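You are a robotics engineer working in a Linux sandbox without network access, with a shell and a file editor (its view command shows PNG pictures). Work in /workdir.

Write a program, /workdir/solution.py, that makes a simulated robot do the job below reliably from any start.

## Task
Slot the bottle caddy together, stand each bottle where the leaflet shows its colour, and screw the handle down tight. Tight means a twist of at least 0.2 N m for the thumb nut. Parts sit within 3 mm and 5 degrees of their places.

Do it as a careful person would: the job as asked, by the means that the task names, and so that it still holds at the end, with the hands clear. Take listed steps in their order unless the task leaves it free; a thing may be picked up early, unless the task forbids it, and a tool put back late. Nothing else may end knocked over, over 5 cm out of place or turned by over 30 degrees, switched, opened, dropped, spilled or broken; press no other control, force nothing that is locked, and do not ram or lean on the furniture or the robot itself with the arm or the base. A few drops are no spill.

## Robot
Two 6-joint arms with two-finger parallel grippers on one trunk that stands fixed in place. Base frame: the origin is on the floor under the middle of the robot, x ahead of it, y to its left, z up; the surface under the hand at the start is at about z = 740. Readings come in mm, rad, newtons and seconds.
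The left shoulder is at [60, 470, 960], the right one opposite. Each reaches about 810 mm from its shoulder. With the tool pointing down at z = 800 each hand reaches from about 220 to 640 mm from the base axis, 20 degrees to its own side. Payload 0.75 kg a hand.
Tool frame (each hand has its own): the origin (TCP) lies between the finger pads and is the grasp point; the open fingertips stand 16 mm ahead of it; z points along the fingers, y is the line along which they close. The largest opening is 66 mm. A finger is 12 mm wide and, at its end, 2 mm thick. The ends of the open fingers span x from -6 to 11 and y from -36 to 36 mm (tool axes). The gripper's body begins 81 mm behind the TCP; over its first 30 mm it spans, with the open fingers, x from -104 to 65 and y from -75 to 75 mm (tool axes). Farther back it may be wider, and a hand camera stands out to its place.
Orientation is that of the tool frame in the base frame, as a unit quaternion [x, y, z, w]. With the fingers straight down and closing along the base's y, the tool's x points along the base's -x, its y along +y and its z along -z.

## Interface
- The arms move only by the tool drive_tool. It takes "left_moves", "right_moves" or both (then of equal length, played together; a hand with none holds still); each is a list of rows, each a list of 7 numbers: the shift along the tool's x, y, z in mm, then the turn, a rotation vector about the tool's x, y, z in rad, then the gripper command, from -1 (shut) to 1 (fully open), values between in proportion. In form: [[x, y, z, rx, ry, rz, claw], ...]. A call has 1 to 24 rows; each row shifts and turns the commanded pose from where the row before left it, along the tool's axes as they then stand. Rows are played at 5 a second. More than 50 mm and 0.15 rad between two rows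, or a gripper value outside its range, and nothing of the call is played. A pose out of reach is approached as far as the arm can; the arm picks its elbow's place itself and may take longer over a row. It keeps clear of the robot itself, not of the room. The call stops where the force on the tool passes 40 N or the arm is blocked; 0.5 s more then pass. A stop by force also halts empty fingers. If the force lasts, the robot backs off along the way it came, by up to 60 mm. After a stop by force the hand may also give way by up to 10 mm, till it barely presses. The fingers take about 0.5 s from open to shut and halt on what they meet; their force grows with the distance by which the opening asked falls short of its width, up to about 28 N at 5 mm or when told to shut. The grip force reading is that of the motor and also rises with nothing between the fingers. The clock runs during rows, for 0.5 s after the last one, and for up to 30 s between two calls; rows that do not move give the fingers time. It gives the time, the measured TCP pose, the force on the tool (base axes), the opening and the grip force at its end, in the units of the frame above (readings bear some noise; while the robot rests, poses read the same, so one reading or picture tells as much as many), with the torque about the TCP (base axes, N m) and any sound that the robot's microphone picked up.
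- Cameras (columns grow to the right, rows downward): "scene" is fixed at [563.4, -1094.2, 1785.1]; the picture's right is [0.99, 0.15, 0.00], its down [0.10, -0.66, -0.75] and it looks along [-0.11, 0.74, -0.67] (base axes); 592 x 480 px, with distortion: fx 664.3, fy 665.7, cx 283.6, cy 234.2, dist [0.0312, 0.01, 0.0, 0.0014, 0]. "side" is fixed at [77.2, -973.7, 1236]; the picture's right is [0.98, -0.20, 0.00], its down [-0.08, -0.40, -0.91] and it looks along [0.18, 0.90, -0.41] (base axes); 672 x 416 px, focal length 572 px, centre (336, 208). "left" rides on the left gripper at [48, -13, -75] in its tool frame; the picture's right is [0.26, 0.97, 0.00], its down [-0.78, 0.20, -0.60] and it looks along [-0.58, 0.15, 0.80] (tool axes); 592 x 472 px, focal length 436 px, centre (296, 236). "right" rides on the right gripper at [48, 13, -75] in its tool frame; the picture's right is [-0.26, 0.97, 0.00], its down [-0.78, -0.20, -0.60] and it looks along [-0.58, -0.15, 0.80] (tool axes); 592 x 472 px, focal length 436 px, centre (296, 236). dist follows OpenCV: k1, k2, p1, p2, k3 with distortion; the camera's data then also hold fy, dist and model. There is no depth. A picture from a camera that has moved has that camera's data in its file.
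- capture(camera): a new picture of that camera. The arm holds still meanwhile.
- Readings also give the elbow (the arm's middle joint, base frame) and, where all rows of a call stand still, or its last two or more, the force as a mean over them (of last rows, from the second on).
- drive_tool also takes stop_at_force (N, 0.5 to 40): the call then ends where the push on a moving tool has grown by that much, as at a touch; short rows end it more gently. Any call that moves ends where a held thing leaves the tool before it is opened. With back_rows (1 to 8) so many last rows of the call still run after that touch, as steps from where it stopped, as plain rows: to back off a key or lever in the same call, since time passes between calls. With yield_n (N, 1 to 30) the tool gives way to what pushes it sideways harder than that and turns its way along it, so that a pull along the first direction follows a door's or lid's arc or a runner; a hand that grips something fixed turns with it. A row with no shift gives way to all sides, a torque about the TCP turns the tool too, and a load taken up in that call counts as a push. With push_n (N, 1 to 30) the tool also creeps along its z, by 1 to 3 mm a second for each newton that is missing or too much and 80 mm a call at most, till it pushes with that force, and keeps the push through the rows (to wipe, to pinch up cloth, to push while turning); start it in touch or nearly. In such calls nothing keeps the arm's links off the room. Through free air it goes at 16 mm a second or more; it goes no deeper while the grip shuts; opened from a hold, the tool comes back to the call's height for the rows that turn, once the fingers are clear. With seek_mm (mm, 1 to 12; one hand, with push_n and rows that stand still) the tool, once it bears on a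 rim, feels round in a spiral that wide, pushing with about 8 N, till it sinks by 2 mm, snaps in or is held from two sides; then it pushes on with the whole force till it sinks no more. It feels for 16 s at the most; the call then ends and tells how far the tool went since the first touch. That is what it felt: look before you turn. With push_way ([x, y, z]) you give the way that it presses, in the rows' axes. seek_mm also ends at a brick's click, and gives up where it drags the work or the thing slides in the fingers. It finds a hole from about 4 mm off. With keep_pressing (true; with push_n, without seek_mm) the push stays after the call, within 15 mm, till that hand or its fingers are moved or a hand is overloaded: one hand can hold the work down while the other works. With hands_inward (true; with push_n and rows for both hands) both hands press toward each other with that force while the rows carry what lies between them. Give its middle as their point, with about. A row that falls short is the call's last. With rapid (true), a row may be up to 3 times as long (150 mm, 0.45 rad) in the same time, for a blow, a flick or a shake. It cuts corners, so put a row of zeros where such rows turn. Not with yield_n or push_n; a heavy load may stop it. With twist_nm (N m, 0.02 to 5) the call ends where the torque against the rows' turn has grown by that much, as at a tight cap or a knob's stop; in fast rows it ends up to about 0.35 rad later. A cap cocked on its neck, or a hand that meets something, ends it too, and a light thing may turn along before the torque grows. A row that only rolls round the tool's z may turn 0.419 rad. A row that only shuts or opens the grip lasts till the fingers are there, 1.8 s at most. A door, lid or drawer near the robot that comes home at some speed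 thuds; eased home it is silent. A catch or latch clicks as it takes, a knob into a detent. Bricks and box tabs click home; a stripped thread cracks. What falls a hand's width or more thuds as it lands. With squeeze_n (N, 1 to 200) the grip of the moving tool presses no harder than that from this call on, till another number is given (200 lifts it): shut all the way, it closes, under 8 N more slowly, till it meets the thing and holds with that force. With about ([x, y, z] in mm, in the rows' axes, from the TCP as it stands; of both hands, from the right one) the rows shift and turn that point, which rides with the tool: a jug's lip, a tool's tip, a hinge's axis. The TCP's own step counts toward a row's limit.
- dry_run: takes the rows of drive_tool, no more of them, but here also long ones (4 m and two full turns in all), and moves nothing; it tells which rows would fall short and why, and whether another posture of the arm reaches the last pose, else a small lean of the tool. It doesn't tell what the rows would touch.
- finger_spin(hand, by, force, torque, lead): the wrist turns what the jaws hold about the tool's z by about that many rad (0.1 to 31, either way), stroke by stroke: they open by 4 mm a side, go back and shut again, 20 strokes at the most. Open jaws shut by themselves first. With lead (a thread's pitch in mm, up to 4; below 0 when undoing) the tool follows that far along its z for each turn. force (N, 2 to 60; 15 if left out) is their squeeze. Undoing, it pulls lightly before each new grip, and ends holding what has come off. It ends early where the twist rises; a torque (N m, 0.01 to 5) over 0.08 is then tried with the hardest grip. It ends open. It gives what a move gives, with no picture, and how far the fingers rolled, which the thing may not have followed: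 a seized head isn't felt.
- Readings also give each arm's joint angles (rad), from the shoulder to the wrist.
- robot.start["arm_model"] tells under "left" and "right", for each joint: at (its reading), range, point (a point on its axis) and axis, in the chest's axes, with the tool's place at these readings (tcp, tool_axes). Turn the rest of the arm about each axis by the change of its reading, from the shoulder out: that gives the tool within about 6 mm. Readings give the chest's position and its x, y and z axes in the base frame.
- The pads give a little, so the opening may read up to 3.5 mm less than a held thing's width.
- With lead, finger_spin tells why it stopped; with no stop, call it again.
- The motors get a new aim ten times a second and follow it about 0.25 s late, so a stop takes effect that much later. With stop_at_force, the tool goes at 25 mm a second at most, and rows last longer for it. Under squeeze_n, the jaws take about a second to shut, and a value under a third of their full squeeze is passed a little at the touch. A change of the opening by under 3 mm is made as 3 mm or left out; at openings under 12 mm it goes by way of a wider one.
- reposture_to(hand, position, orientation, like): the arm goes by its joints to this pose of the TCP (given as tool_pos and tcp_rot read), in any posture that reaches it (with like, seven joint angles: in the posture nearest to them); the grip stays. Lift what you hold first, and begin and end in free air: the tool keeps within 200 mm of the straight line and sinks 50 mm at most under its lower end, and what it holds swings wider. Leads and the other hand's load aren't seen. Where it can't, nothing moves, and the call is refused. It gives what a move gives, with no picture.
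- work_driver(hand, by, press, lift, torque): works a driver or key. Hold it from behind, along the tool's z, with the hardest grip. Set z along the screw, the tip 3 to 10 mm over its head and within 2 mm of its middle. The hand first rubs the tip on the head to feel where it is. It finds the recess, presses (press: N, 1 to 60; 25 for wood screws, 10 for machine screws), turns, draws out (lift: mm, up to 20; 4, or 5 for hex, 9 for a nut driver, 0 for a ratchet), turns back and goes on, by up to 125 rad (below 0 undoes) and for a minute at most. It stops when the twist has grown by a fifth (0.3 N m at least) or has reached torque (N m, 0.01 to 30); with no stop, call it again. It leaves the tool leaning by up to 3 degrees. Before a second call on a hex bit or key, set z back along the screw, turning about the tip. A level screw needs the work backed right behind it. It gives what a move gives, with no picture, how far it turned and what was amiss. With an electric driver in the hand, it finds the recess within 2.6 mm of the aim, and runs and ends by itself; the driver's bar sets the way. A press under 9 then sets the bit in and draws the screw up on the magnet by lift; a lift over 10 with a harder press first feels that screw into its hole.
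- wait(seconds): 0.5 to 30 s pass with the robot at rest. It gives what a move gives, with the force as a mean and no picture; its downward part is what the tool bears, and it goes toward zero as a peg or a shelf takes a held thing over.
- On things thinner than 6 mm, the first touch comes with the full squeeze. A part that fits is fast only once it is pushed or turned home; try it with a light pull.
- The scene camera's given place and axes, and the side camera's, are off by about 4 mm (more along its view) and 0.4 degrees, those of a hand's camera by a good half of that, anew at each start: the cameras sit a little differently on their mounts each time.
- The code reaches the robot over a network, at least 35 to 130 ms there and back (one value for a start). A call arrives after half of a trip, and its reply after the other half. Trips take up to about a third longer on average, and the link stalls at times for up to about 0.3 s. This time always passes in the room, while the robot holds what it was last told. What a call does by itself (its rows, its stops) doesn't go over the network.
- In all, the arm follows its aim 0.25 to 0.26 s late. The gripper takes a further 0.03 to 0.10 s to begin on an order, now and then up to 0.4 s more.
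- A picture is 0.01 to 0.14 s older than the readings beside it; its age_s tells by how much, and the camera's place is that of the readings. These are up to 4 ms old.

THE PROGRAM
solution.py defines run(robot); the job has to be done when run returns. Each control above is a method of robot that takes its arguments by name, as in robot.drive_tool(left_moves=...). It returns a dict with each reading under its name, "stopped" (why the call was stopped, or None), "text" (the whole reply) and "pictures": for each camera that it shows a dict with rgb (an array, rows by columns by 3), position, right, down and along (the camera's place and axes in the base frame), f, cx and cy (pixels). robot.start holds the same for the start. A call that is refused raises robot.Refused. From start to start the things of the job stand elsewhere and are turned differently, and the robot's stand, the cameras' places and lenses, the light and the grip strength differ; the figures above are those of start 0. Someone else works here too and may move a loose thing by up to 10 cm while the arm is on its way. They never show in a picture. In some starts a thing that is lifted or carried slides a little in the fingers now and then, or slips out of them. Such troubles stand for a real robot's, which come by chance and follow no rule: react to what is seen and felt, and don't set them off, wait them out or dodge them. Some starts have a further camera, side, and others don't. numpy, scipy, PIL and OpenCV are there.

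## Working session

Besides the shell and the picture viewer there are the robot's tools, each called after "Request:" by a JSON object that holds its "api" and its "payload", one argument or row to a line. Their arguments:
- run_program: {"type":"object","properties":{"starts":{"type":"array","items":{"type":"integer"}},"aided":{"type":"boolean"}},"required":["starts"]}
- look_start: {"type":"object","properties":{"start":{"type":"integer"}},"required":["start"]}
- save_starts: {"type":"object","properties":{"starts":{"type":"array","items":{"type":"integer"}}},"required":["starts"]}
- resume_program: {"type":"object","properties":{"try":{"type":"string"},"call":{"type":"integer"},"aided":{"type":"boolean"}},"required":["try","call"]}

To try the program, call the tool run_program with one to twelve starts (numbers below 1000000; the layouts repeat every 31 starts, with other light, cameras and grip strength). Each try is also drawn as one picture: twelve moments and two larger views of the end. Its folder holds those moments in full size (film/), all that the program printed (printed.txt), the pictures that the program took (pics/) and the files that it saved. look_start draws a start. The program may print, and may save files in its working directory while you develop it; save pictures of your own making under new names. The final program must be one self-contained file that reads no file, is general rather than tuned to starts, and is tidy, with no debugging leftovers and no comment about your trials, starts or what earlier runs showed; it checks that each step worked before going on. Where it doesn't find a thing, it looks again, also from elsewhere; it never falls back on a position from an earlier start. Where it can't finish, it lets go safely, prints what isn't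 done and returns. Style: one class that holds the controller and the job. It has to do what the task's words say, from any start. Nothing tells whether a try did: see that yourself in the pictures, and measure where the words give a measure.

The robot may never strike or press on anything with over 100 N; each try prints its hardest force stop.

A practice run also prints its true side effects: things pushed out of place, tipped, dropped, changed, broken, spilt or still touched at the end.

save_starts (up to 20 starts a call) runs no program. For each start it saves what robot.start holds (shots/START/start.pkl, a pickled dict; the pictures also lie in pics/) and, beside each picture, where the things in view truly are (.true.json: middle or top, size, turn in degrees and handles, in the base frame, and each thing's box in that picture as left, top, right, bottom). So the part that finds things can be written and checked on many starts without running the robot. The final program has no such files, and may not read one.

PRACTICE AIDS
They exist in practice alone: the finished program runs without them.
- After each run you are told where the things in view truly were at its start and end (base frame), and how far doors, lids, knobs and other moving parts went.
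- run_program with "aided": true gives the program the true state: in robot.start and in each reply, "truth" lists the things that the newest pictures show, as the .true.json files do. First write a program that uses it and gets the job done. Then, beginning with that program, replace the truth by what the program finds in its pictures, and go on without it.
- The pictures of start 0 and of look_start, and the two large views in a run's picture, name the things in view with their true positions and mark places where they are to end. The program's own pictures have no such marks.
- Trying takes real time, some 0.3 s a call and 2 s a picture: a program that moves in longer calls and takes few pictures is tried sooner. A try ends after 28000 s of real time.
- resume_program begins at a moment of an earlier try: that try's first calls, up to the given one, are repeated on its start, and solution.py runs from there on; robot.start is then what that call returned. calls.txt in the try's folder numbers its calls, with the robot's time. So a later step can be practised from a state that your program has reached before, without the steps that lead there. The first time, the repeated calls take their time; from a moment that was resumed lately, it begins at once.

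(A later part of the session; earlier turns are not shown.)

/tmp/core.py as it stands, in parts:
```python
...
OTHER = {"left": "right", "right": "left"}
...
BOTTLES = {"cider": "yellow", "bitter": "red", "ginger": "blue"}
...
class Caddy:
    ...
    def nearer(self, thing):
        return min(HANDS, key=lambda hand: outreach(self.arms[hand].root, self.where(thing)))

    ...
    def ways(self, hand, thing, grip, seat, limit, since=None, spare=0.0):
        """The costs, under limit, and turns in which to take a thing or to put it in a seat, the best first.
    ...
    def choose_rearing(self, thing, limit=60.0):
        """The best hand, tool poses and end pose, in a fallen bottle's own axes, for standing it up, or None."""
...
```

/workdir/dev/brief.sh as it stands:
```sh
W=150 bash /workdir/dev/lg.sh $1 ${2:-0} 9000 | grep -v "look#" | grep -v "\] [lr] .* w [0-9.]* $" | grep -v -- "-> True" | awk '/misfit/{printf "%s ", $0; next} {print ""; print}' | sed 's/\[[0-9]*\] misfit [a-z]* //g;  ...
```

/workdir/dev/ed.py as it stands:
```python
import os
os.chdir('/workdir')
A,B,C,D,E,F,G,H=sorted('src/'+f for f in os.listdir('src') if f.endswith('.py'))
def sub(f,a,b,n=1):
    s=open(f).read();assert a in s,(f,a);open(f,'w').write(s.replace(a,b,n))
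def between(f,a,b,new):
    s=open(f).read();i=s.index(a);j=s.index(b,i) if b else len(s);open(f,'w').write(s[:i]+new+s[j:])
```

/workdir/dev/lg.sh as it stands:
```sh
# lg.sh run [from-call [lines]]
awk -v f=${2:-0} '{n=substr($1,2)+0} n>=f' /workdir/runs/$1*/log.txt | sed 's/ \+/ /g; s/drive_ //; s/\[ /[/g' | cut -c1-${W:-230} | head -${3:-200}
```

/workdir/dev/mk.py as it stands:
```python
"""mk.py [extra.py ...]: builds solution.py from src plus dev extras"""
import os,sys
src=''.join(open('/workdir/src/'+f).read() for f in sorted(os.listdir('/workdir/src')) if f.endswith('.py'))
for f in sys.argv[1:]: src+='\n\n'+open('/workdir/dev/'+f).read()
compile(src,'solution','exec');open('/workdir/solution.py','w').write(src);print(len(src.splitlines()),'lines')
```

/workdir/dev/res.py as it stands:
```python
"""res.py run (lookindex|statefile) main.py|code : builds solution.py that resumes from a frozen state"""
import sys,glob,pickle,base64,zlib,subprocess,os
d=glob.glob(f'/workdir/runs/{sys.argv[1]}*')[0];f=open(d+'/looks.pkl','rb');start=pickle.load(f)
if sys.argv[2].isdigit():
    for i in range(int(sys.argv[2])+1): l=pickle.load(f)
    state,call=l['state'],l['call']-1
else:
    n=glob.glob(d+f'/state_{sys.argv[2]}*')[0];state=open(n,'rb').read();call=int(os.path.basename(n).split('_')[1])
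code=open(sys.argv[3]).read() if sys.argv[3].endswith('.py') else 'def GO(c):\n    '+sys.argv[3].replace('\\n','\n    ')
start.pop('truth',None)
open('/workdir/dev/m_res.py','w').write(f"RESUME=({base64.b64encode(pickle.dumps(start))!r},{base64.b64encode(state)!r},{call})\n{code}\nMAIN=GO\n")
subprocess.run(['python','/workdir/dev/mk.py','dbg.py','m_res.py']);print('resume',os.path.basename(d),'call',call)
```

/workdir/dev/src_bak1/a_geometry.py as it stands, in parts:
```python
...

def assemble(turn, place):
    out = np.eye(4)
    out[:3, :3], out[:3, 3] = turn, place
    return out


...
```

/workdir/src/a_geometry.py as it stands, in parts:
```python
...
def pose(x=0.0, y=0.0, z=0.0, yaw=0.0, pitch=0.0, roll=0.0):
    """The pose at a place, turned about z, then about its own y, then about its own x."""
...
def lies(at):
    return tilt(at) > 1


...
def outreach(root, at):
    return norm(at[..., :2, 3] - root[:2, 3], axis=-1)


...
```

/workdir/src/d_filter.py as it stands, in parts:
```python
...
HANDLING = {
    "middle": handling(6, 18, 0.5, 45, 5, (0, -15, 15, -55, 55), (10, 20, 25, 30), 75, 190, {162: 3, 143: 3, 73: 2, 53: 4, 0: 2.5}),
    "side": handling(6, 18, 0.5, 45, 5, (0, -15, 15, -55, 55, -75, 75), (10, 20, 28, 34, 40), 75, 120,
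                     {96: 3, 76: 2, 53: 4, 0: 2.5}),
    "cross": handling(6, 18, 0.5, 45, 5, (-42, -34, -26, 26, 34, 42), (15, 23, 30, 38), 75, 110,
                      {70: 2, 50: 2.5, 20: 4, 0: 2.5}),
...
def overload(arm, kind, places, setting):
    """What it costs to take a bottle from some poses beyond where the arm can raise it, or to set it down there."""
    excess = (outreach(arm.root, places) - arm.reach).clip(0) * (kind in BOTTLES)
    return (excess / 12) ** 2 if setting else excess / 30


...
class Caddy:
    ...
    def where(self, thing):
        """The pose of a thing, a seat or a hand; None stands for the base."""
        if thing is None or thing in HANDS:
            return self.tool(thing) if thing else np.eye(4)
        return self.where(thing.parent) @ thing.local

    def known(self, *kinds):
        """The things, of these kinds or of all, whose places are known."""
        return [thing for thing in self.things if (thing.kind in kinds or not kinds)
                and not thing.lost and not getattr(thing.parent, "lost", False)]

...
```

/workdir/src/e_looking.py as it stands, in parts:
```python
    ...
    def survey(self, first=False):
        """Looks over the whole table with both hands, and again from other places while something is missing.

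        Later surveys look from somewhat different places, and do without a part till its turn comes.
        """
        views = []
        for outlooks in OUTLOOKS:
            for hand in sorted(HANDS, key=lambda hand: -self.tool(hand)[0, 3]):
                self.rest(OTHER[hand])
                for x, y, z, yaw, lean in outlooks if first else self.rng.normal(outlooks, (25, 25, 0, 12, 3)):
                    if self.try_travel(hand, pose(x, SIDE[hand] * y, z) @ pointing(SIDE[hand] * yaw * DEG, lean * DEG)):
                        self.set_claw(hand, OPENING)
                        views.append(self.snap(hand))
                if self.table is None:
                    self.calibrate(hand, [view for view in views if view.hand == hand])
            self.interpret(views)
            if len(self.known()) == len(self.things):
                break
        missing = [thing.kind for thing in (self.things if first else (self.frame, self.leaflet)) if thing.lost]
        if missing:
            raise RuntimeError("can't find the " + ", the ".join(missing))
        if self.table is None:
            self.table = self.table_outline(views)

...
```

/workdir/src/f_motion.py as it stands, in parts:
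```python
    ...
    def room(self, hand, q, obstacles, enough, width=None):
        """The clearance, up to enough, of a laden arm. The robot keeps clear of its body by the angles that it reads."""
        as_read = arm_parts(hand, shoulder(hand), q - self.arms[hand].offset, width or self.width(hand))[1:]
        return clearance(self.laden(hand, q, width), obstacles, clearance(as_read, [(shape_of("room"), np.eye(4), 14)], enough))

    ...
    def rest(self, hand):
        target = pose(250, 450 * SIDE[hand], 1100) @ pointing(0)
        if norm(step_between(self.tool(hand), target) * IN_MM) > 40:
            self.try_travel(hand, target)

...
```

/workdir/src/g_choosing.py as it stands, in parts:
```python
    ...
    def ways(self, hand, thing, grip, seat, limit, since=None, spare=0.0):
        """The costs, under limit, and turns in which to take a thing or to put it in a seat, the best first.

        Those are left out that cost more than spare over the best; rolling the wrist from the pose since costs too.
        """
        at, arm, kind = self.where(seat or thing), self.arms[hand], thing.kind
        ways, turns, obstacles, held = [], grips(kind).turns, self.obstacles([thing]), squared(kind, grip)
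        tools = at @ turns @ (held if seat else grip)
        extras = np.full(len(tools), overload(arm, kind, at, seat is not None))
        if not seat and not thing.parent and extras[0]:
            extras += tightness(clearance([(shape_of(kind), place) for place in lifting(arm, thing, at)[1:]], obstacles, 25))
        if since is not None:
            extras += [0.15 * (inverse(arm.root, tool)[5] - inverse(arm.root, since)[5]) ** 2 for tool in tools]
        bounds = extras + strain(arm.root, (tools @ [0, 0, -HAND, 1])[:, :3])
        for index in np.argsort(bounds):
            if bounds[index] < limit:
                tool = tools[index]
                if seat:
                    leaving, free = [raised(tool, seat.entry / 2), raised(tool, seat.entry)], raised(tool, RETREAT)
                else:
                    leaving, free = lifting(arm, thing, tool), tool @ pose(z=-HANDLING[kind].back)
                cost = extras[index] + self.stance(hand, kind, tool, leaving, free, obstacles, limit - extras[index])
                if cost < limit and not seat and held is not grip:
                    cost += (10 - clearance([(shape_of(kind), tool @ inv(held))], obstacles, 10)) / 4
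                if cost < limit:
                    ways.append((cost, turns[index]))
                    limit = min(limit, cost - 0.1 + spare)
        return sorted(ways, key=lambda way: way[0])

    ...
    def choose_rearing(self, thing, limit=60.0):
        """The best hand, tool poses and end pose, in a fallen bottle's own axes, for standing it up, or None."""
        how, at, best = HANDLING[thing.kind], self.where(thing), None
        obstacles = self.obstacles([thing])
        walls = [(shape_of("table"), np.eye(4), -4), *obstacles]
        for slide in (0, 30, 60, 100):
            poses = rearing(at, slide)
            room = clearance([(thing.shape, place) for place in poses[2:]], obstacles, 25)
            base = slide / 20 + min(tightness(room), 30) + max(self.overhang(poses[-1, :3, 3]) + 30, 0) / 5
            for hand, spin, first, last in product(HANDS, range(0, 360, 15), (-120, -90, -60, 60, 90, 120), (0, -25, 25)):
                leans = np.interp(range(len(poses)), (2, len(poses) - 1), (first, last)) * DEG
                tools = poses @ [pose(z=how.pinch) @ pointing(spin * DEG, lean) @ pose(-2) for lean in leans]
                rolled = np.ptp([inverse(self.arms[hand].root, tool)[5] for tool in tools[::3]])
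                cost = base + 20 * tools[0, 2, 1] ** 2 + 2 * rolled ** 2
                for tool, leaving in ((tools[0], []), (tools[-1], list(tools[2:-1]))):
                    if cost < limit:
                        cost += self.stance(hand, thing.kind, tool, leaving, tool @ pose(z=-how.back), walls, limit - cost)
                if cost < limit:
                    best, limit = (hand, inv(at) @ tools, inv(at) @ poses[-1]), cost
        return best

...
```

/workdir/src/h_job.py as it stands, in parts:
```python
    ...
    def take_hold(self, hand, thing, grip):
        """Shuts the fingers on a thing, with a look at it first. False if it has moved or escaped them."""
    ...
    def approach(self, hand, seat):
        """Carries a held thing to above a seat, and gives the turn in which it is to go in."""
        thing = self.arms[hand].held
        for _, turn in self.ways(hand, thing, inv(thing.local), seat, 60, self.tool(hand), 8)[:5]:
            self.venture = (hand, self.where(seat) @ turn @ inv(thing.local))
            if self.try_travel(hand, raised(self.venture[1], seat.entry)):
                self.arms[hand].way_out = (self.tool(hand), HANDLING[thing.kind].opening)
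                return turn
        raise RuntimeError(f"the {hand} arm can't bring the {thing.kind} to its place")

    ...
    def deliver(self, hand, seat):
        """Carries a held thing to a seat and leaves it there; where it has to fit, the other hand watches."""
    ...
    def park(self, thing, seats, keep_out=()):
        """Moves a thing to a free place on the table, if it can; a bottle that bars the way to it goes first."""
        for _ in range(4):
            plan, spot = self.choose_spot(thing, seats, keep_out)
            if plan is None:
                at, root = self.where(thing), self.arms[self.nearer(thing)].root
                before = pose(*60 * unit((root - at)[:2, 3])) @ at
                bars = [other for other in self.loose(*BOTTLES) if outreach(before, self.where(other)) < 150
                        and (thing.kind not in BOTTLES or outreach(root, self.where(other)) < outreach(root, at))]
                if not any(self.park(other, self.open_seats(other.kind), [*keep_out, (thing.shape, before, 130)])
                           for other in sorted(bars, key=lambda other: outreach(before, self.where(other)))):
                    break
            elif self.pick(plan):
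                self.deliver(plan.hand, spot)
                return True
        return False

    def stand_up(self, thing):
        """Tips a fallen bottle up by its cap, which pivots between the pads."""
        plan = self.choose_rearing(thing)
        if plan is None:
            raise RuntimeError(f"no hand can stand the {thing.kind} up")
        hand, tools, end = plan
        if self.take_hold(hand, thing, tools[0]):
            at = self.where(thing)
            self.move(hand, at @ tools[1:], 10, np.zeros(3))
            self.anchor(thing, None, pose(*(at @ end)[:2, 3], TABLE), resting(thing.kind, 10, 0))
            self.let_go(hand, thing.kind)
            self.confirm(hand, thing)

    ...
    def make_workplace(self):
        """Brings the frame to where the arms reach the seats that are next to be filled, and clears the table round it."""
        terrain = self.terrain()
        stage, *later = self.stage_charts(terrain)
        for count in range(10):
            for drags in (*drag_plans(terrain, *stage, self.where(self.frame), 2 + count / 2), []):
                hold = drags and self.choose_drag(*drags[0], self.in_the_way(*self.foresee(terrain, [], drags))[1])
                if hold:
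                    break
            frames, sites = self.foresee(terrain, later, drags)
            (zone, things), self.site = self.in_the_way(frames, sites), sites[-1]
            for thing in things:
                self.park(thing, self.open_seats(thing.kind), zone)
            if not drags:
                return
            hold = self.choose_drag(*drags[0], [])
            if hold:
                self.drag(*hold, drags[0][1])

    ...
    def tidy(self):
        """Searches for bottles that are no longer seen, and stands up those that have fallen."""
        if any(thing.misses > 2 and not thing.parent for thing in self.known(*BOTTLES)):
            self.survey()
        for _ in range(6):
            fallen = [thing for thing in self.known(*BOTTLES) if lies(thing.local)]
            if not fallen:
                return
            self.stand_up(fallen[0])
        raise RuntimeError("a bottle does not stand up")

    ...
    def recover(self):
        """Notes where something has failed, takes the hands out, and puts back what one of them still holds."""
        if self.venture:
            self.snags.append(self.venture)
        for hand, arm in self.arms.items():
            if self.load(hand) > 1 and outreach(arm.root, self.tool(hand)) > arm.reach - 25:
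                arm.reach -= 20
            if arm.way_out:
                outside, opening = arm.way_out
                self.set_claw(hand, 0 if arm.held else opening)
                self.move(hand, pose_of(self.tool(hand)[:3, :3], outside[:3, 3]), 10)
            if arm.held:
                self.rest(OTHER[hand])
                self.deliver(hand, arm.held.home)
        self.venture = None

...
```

```bash
cd /workdir/dev; n=$(grep "RAISED the right arm can't bring" ../runs/035_start184/log.txt | head -1 | sed 's/\[\([0-9]*\)\].*/\1/'); W=220 bash lg.sh 035_start184 $((n-8)) 34; echo; bash brief.sh 035_start147 0 60 | cut -c1-200
```

```text
[236] look#99 r fra66/77 sta73/71 sid68/43 sid64/82 mid60/64 cro68/89 cro54/79 | moved []
[237] look#100 l fra86/79 sid66/85 sid72/86 mid66/88 cro84/92 cro82/89 bit78/85 | moved []
[237] deliver -> True
[237] misfit cross h12 [1.2 0.4] tilt 0.1
[237] MAKE_WORKPLACE
[237] FILL cider[366.4 -15.2 751.8]
[237] PICK cider102 right lean25 cost2 at[428.5 -436.2]
[238] r 2 t406 [441.3 -130.4 918.5] F [-3.1 -1.8 -0.7] Mz 0.0 g 0.1 w 47.9 
[239] r 19 t410 [405.6 -446.8 932. ] F [2.7 0.6 0.2] Mz 0.0 g 0.1 w 47.9 
[240] look#101 r cid57/77 bit77/89 nut69/90 | moved []
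[241] r 9 t413 [424.2 -436.8 881.3] F [-1.9 0. 0.4] Mz 0.03 g 0.1 w 47.9 
[242] r 2 t414 [424.7 -436.1 881.2] F [-1.1 -0.2 0.6] Mz 0.06 g 33.5 w 27.4 
[243] r 7 t416 [422.8 -436.4 915.5] F [1.3 0.9 -6.2] Mz -0.06 g 32.9 w 27.4 
[244] look#102 r cid64/67 bit75/85 nut71/92 | moved ['cid[0. 0.3 -0.3 -0. 0.1 -0. ]']
[244] pick -> True
[244] DELIVER right cider[366.4 -15.2 751.8]
[244] deliver RAISED the right arm can't bring the cider to its place
[244] fill RAISED the right arm can't bring the cider to its place
[244] RECOVER
[245] l 11 t419 [289.5 -42.8 905.6] F [0.3 -0.6 -1.2] Mz -0.04 g 0.0 w 17.8 
[246] r 2 t420 [423.8 -436.4 917.2] F [-2.8 0.6 -5.3] Mz -0.01 g 32.8 w 27.4 
[247] l 19 t425 [250.8 450.2 1101.7] F [1.8 -0.1 1. ] Mz -0.02 g 0.0 w 17.8 
[247] DELIVER right cider[428.2 -436.2 740.2]
[248] r 2 t426 [425.5 -437.4 915.8] F [-2.7 0.3 -3.6] Mz 0.02 g 33.4 w 27.4 
[249] r 7 t428 [425.5 -437.6 892.7] F [-0.1 0.1 -2.1] Mz 0.05 g 32.6 w 27.4 
[250] look#103 r cid63/70 bit78/76 nut66/91 | moved ['cid[0.1 -0.1 -0.3 -0. 0.1 -0.1]']
[250] misfit cider h12 [0.7 -1. ] tilt 0.2
[251] r 5 t430 [426.3 -437.9 881.3] F [-1.7 -0.8 3.5] Mz 0.09 g 33.0 w 27.4 
[252] look#104 r cid69/69 bit80/82 nut68/89 | moved ['cid[0.2 0.4 0.1 0. 0. 0.1]']
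[252] misfit cider h0 [2.4 -0.4] tilt 0.5
[253] r 2 t432 [426.5 -437.4 881.5] F [-0.4 -0.3 0.5] Mz 0.05 g 0.0 w 48.5 
[254] r 7 t434 [427.1 -438.1 915.8] F [0.9 0.7 -2.2] Mz -0.03 g 0.0 w 48.5 
[255] look#105 r cid60/56 bit77/87 nut72/91 | moved []
[255] deliver -> True

[0] RECOVER
[0] SURVEY 
[1] repost l 0 t1 [330.3 123. 1045.1] F [-0.8 0.6 -0.7] Mz 0.02 g 0.0 w 65.9 
[3] repost r 0 t5 [373. -184.9 1017.3] F [-1.2 -1.1 -1.9] Mz 0.01 g 0.0 w 65.9 
[32] FIND frame 
[32] FIND stand 
[32] FIND ginger 
[32] FIND ginger 
[32] FIND bitter 
[32] FIND bitter 
[32] FIND cider 
[32] FIND cider 
[32] FIND handle 
[32] FIND nut 
[32] FIND nut 
[32] MAKE_WORKPLACE
[32] PARK bitter[465.8 -303.4 739.7] 
[32] PICK bitter108 right lean0 cost0 at[465.8 -303.4]
[40] DELIVER right bitter[560. -380. 740.]
h12 [0.9 -1.1]t0.3 h0 [0.9 1.5]t0.6 
[48] PARK cider[567.6 -209.2 739.8] 
[48] PICK cider120 right lean15 cost1 at[567.6 -209.2]
[54] DELIVER right cider[560. -560. 740.]
h12 [0.7 -1.7]t0.1 h0 [2. 0.9]t0.2 
[64] PARK ginger[403. -143.3 740.5] 
[64] PICK ginger132 right lean0 cost0 at[403. -143.3]
[71] DELIVER right ginger[380. -420. 740.]
h12 [1.7 0.4]t0.2 h0 [2.2 0.4]t0.4 
[79] PARK nut[359.5 13.4 740. ] 
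[79] PICK nut144 right lean15 cost1 at[359.5 13.4]
[86] DELIVER right nut[380. -580. 740.]
h12 [1.2 0.1]t0.2 h0 [0.2 -0.2]t0.3 
[97] DRAG right 
[113] DRAG right 
[127] DRAG right 
[141] DRAG right 
[154] DRAG right 
[168] DRAG right 
[181] DRAG left 
[195] DRAG left 
[208] DRAG right 
[222] DRAG right 
[235] FILL middle[366.5 -100.7 751.3]
[235] PARK middle[417.6 181.9 747.8] 
[235] park -> False
[235] fill RAISED no hand can take the middle to its place
[235] RECOVER
[235] SURVEY 
[265] MAKE_WORKPLACE
[265] DRAG left 
[279] DRAG left 
[292] FILL middle[366.5 -60.3 751.5]
[292] PICK middle78 left lean25 cost9 at[417.7 181.5]
[300] DELIVER left middle[366.4 -60.2 751.5]
h174 [1.3 -2.9]t0.1 h155 [1.5 -0.7]t0.1 h85 [0.9 -0.6]t0.3 h65 [0.5 0.4]t0.1 h12 [3.1 0.6]t2.0 h12 [1.7 0.4]t0.5 
[324] FILL side[432.7 -48.2 751.7]
[324] PICK side72 left lean28 cost11 at[381.1 171.2]
[333] DELIVER left side[432.8 -48.2 751.6]
h107 [1.8 -1.4]t0.0 h87 [2.4 0.9]t0.4 h87 [1.7 -1.9]t0.4 h64 [0.9 1.6]t0.2 h11 [1.1 0.3]t0.3 h11 [1. 0.3]t0.3 
[358] FILL side[298.4 -73.3 751.3]
```

```bash
cd /workdir/dev; cat > /tmp/e.py <<'E'
from ed import *
sub(H,'''        thing = self.arms[hand].held
        for _, turn in self.ways(''','''        thing = self.arms[hand].held
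        self.rest(OTHER[hand])
        for _, turn in self.ways(''')
sub(H,'''                self.rest(OTHER[hand])
                self.deliver(hand, arm.held.home)''','''                self.deliver(hand, arm.held.home)''')
sub(H,'for count in range(10):','for count in range(14):')
E
./py /tmp/e.py; for s in 147 128; do cat ../runs/033_start$s/printed.txt | head -8; grep -n "RECOVER\|slipped" ../runs/033_start$s/log.txt | head -8; ls ../runs/033_start$s | grep recover | tr '\n' ' '; done
```

```text
Trouble: the ginger slipped out of the right hand
Trouble: can't find the ginger
Trouble: can't find the ginger
Trouble: can't find the ginger
Trouble: can't find the ginger
Trouble: can't find the ginger
Not in place: ginger, handle, nut, nut.
bottles 1.8,-0.8|0.4,-1.0  -1.3,0.1|-0.4,-0.0  0.4,-1.3|0.4,1.2  -0.4,0.5|-0.4,-0.2  -0.6,1.0|-0.6,0.8 twists []
1:[0] RECOVER
720:[548] deliver RAISED the ginger slipped out of the right hand
721:[548] fill RAISED the ginger slipped out of the right hand
722:[548] RECOVER
819:[649] RECOVER
859:[708] RECOVER
897:[766] RECOVER
935:[824] RECOVER
state_0_recover.bin state_548_recover.bin state_649_recover.bin state_708_recover.bin state_766_recover.bin state_824_recover.bin state_878_recover.bin Trouble: the side is not in its place
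Trouble: the side is not in its place
Trouble: the side is not in its place
Trouble: the side is not in its place
Trouble: the side is not in its place
Not in place: side, cross, cross, cider, cider, bitter, bitter, ginger, ginger, handle, nut, nut.
bottles  twists []
calls 538 looks 170 cpu 142
1:[0] RECOVER
304:[219] RECOVER
395:[297] RECOVER
488:[377] RECOVER
579:[455] RECOVER
672:[535] RECOVER
state_0_recover.bin state_219_recover.bin state_297_recover.bin state_377_recover.bin state_455_recover.bin state_535_recover.bin 
```

```bash
cd /workdir/dev; python res.py 033_start147 548_recover 'c.attempt(c.recover); c.survey(); c.attempt(c.tidy); print([(t.kind,c.where(t)[:3,3],tilt(c.where(t))) for t in c.loose(*BOTTLES)]); c.fill(c.open_seats("ginger")[0])'
```

```text
2299 lines
resume 033_start147 call 548
```

Request:
{"api": "resume_program", "payload": {
  "try": "033_start147",
  "call": 548,
  "aided": true
}}

```text
start 147: the program ran to its end; ended at 1078 s after 101 calls; force stops 0; side effects: none; picture: runs/036_start147/film.png
truly, at the start (base frame, mm): caddy frame middle [597.0, -43.0, 834.0], turned 12.0 degrees; side board middle [343.0, 158.0, 779.0], turned -75.0 degrees; side board middle [380.0, 168.0, 779.0], turned -75.0 degrees; middle board middle [417.0, 178.0, 779.0], turned -75.0 degrees; cross board middle [453.0, 188.0, 779.0], turned -75.0 degrees; cross board middle [490.0, 198.0, 779.0], turned -75.0 degrees; bitter stubby bottle middle [464.0, -306.0, 812.0], turned 142.0 degrees; bitter stubby bottle middle [694.0, -224.0, 812.0], turned -142.0 degrees; cider stubby bottle middle [564.0, -212.0, 812.0], turned 172.0 degrees; cider stubby bottle middle [663.0, -465.0, 812.0], turned -95.0 degrees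; ginger stubby bottle middle [405.0, -144.0, 812.0], turned 168.0 degrees; ginger stubby bottle middle [439.0, -508.0, 812.0], turned -74.0 degrees; handle bar middle [558.0, 312.0, 747.0], turned 90.0 degrees; thumb nut middle [358.0, 11.0, 747.0], turned -129.0 degrees; thumb nut middle [559.0, 128.0, 747.0], turned 157.0 degrees; board stand middle [417.0, 178.0, 751.0], turned -75.0 degrees
truly, at the end (base frame, mm): caddy frame middle [374.0, -50.0, 834.0], turned 89.0 degrees; side board middle [441.0, -52.0, 783.0], turned -91.0 degrees; side board middle [305.0, -49.0, 783.0], turned -91.0 degrees; middle board middle [373.0, -51.0, 783.0], turned -91.0 degrees; cross board middle [374.0, -17.0, 783.0], turned -1.0 degrees; cross board middle [373.0, -85.0, 783.0], turned -1.0 degrees; bitter stubby bottle middle [408.0, -119.0, 824.0], turned -158.0 degrees; bitter stubby bottle middle [341.0, 19.0, 824.0], turned -67.0 degrees; cider stubby bottle middle [407.0, -51.0, 824.0], turned -142.0 degrees; cider stubby bottle middle [340.0, -49.0, 824.0], turned -80.0 degrees; ginger stubby bottle middle [530.0, -451.0, 766.0], turned -33.0 degrees; ginger stubby bottle middle [409.0, 18.0, 824.0], turned -30.0 degrees; handle bar middle [558.0, 312.0, 747.0], turned 90.0 degrees; thumb nut middle [375.0, -421.0, 747.0], turned -114.0 degrees; thumb nut middle [559.0, 128.0, 747.0], turned 157.0 degrees; board stand middle [418.0, 179.0, 751.0], turned -75.0 degrees
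Trouble: no hand can stand the ginger up
[('ginger', array([ 574. , -392. ,  767.7]), 1.5730384902703263), ('ginger', array([ 443.1, -505.4,  739.7]), 0.00427075521810753)]
bottles -1.4,-1.3|0.4,-1.0  -1.7,0.9|-0.4,-0.0  -0.2,-0.0|0.4,1.2  -0.3,0.0|-0.4,-0.2  -0.2,0.9|-0.6,-0.2 twists []
calls 649 looks 44 cpu 23
```

```bash
cd /workdir/dev; grep -n "def lies" -A3 ../src/a_geometry.py; cat > /tmp/e.py <<'E'
from ed import *
between(H,'        for _ in range(6):\n            fallen','    def assemble(','''        for thing in self.known(*BOTTLES) * 3:
            if not thing.lost and lies(thing.local):
                self.stand_up(thing)

''')
sub(H,'and stands up those that have fallen."""','and stands up those that have fallen, where there is room."""')
sub(H,'''        plan = self.choose_rearing(thing)
        if plan is None:
            raise RuntimeError(f"no hand can stand the {thing.kind} up")
        hand, tools, end = plan
        if self.take_hold(hand, thing, tools[0]):''','''        hand, tools, end = self.choose_rearing(thing)
        if hand and self.take_hold(hand, thing, tools[0]):''')
sub(G,'''for standing it up, or None."""
        how, at, best = HANDLING[thing.kind], self.where(thing), None''','''for standing it up, if any."""
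        how, at, best = HANDLING[thing.kind], self.where(thing), (None, None, None)''')
sub(H,'''at, root = self.where(thing), self.arms[self.nearer(thing)].root''','''at, root = self.where(thing) @ pose(z=HANDLING[thing.kind].pinch), self.arms[self.nearer(thing)].root
                far = outreach(root, at) - 5 if thing.kind in BOTTLES and not lies(at) else np.inf''')
sub(H,'''                        and (thing.kind not in BOTTLES or outreach(root, self.where(other)) < outreach(root, at))]''','''                        and outreach(root, self.where(other)) < far and not lies(other.local)]''')
sub(G,'''        extras = np.full(len(tools), overload(arm, kind, at, seat is not None))''','''        extras = np.full(len(tools), np.inf if lies(at) else overload(arm, kind, at, seat is not None))''')
E
./py /tmp/e.py; python res.py 033_start147 548_recover 'c.attempt(c.recover); c.survey(); c.seats=[s for s in c.seats if s.kind not in ("handle","nut")]; c.assemble()'
```

```text
86:def lies(at):
87-    return tilt(at) > 1
88-
89-
2294 lines
resume 033_start147 call 548
```

Request:
{"api": "resume_program", "payload": {
  "try": "033_start147",
  "call": 548,
  "aided": true
}}

```text
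start 147: the program ran to its end; ended at 1161 s after 137 calls; force stops 0; side effects: none; picture: runs/037_start147/film.png
truly, at the start (base frame, mm): caddy frame middle [597.0, -43.0, 834.0], turned 12.0 degrees; side board middle [343.0, 158.0, 779.0], turned -75.0 degrees; side board middle [380.0, 168.0, 779.0], turned -75.0 degrees; middle board middle [417.0, 178.0, 779.0], turned -75.0 degrees; cross board middle [453.0, 188.0, 779.0], turned -75.0 degrees; cross board middle [490.0, 198.0, 779.0], turned -75.0 degrees; bitter stubby bottle middle [464.0, -306.0, 812.0], turned 142.0 degrees; bitter stubby bottle middle [694.0, -224.0, 812.0], turned -142.0 degrees; cider stubby bottle middle [564.0, -212.0, 812.0], turned 172.0 degrees; cider stubby bottle middle [663.0, -465.0, 812.0], turned -95.0 degrees; ginger stubby bottle middle [405.0, -144.0, 812.0], turned 168.0 degrees; ginger stubby bottle middle [439.0, -508.0, 812.0], turned -74.0 degrees; handle bar middle [558.0, 312.0, 747.0], turned 90.0 degrees; thumb nut middle [358.0, 11.0, 747.0], turned -129.0 degrees; thumb nut middle [559.0, 128.0, 747.0], turned 157.0 degrees; board stand middle [417.0, 178.0, 751.0], turned -75.0 degrees
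truly, at the end (base frame, mm): caddy frame middle [374.0, -50.0, 834.0], turned 89.0 degrees; side board middle [441.0, -52.0, 783.0], turned -91.0 degrees; side board middle [305.0, -49.0, 783.0], turned -91.0 degrees; middle board middle [374.0, -51.0, 783.0], turned -91.0 degrees; cross board middle [374.0, -17.0, 783.0], turned -1.0 degrees; cross board middle [373.0, -85.0, 783.0], turned -1.0 degrees; bitter stubby bottle middle [408.0, -119.0, 824.0], turned -158.0 degrees; bitter stubby bottle middle [341.0, 19.0, 824.0], turned -67.0 degrees; cider stubby bottle middle [407.0, -51.0, 824.0], turned -142.0 degrees; cider stubby bottle middle [340.0, -49.0, 824.0], turned -80.0 degrees; ginger stubby bottle middle [338.0, -117.0, 824.0], turned -57.0 degrees; ginger stubby bottle middle [408.0, 17.0, 824.0], turned -44.0 degrees; handle bar middle [558.0, 312.0, 747.0], turned 90.0 degrees; thumb nut middle [375.0, -421.0, 747.0], turned -114.0 degrees; thumb nut middle [559.0, 128.0, 747.0], turned 157.0 degrees; board stand middle [418.0, 179.0, 751.0], turned -75.0 degrees
bottles 1.7,0.3|0.4,-1.0  -1.7,2.7|-0.4,-0.0  0.6,-0.3|0.4,1.2  -0.6,1.8|-0.4,-0.2  0.3,1.6|0.4,-1.2  -0.2,-0.3|-0.4,-0.8 twists []
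calls 685 looks 53 cpu 31
```

```bash
cd /workdir; python dev/mk.py dbg.py; rm -rf runs/02[0-9]_*/pics runs/03[0-4]_*/pics
```

```text
2288 lines
```

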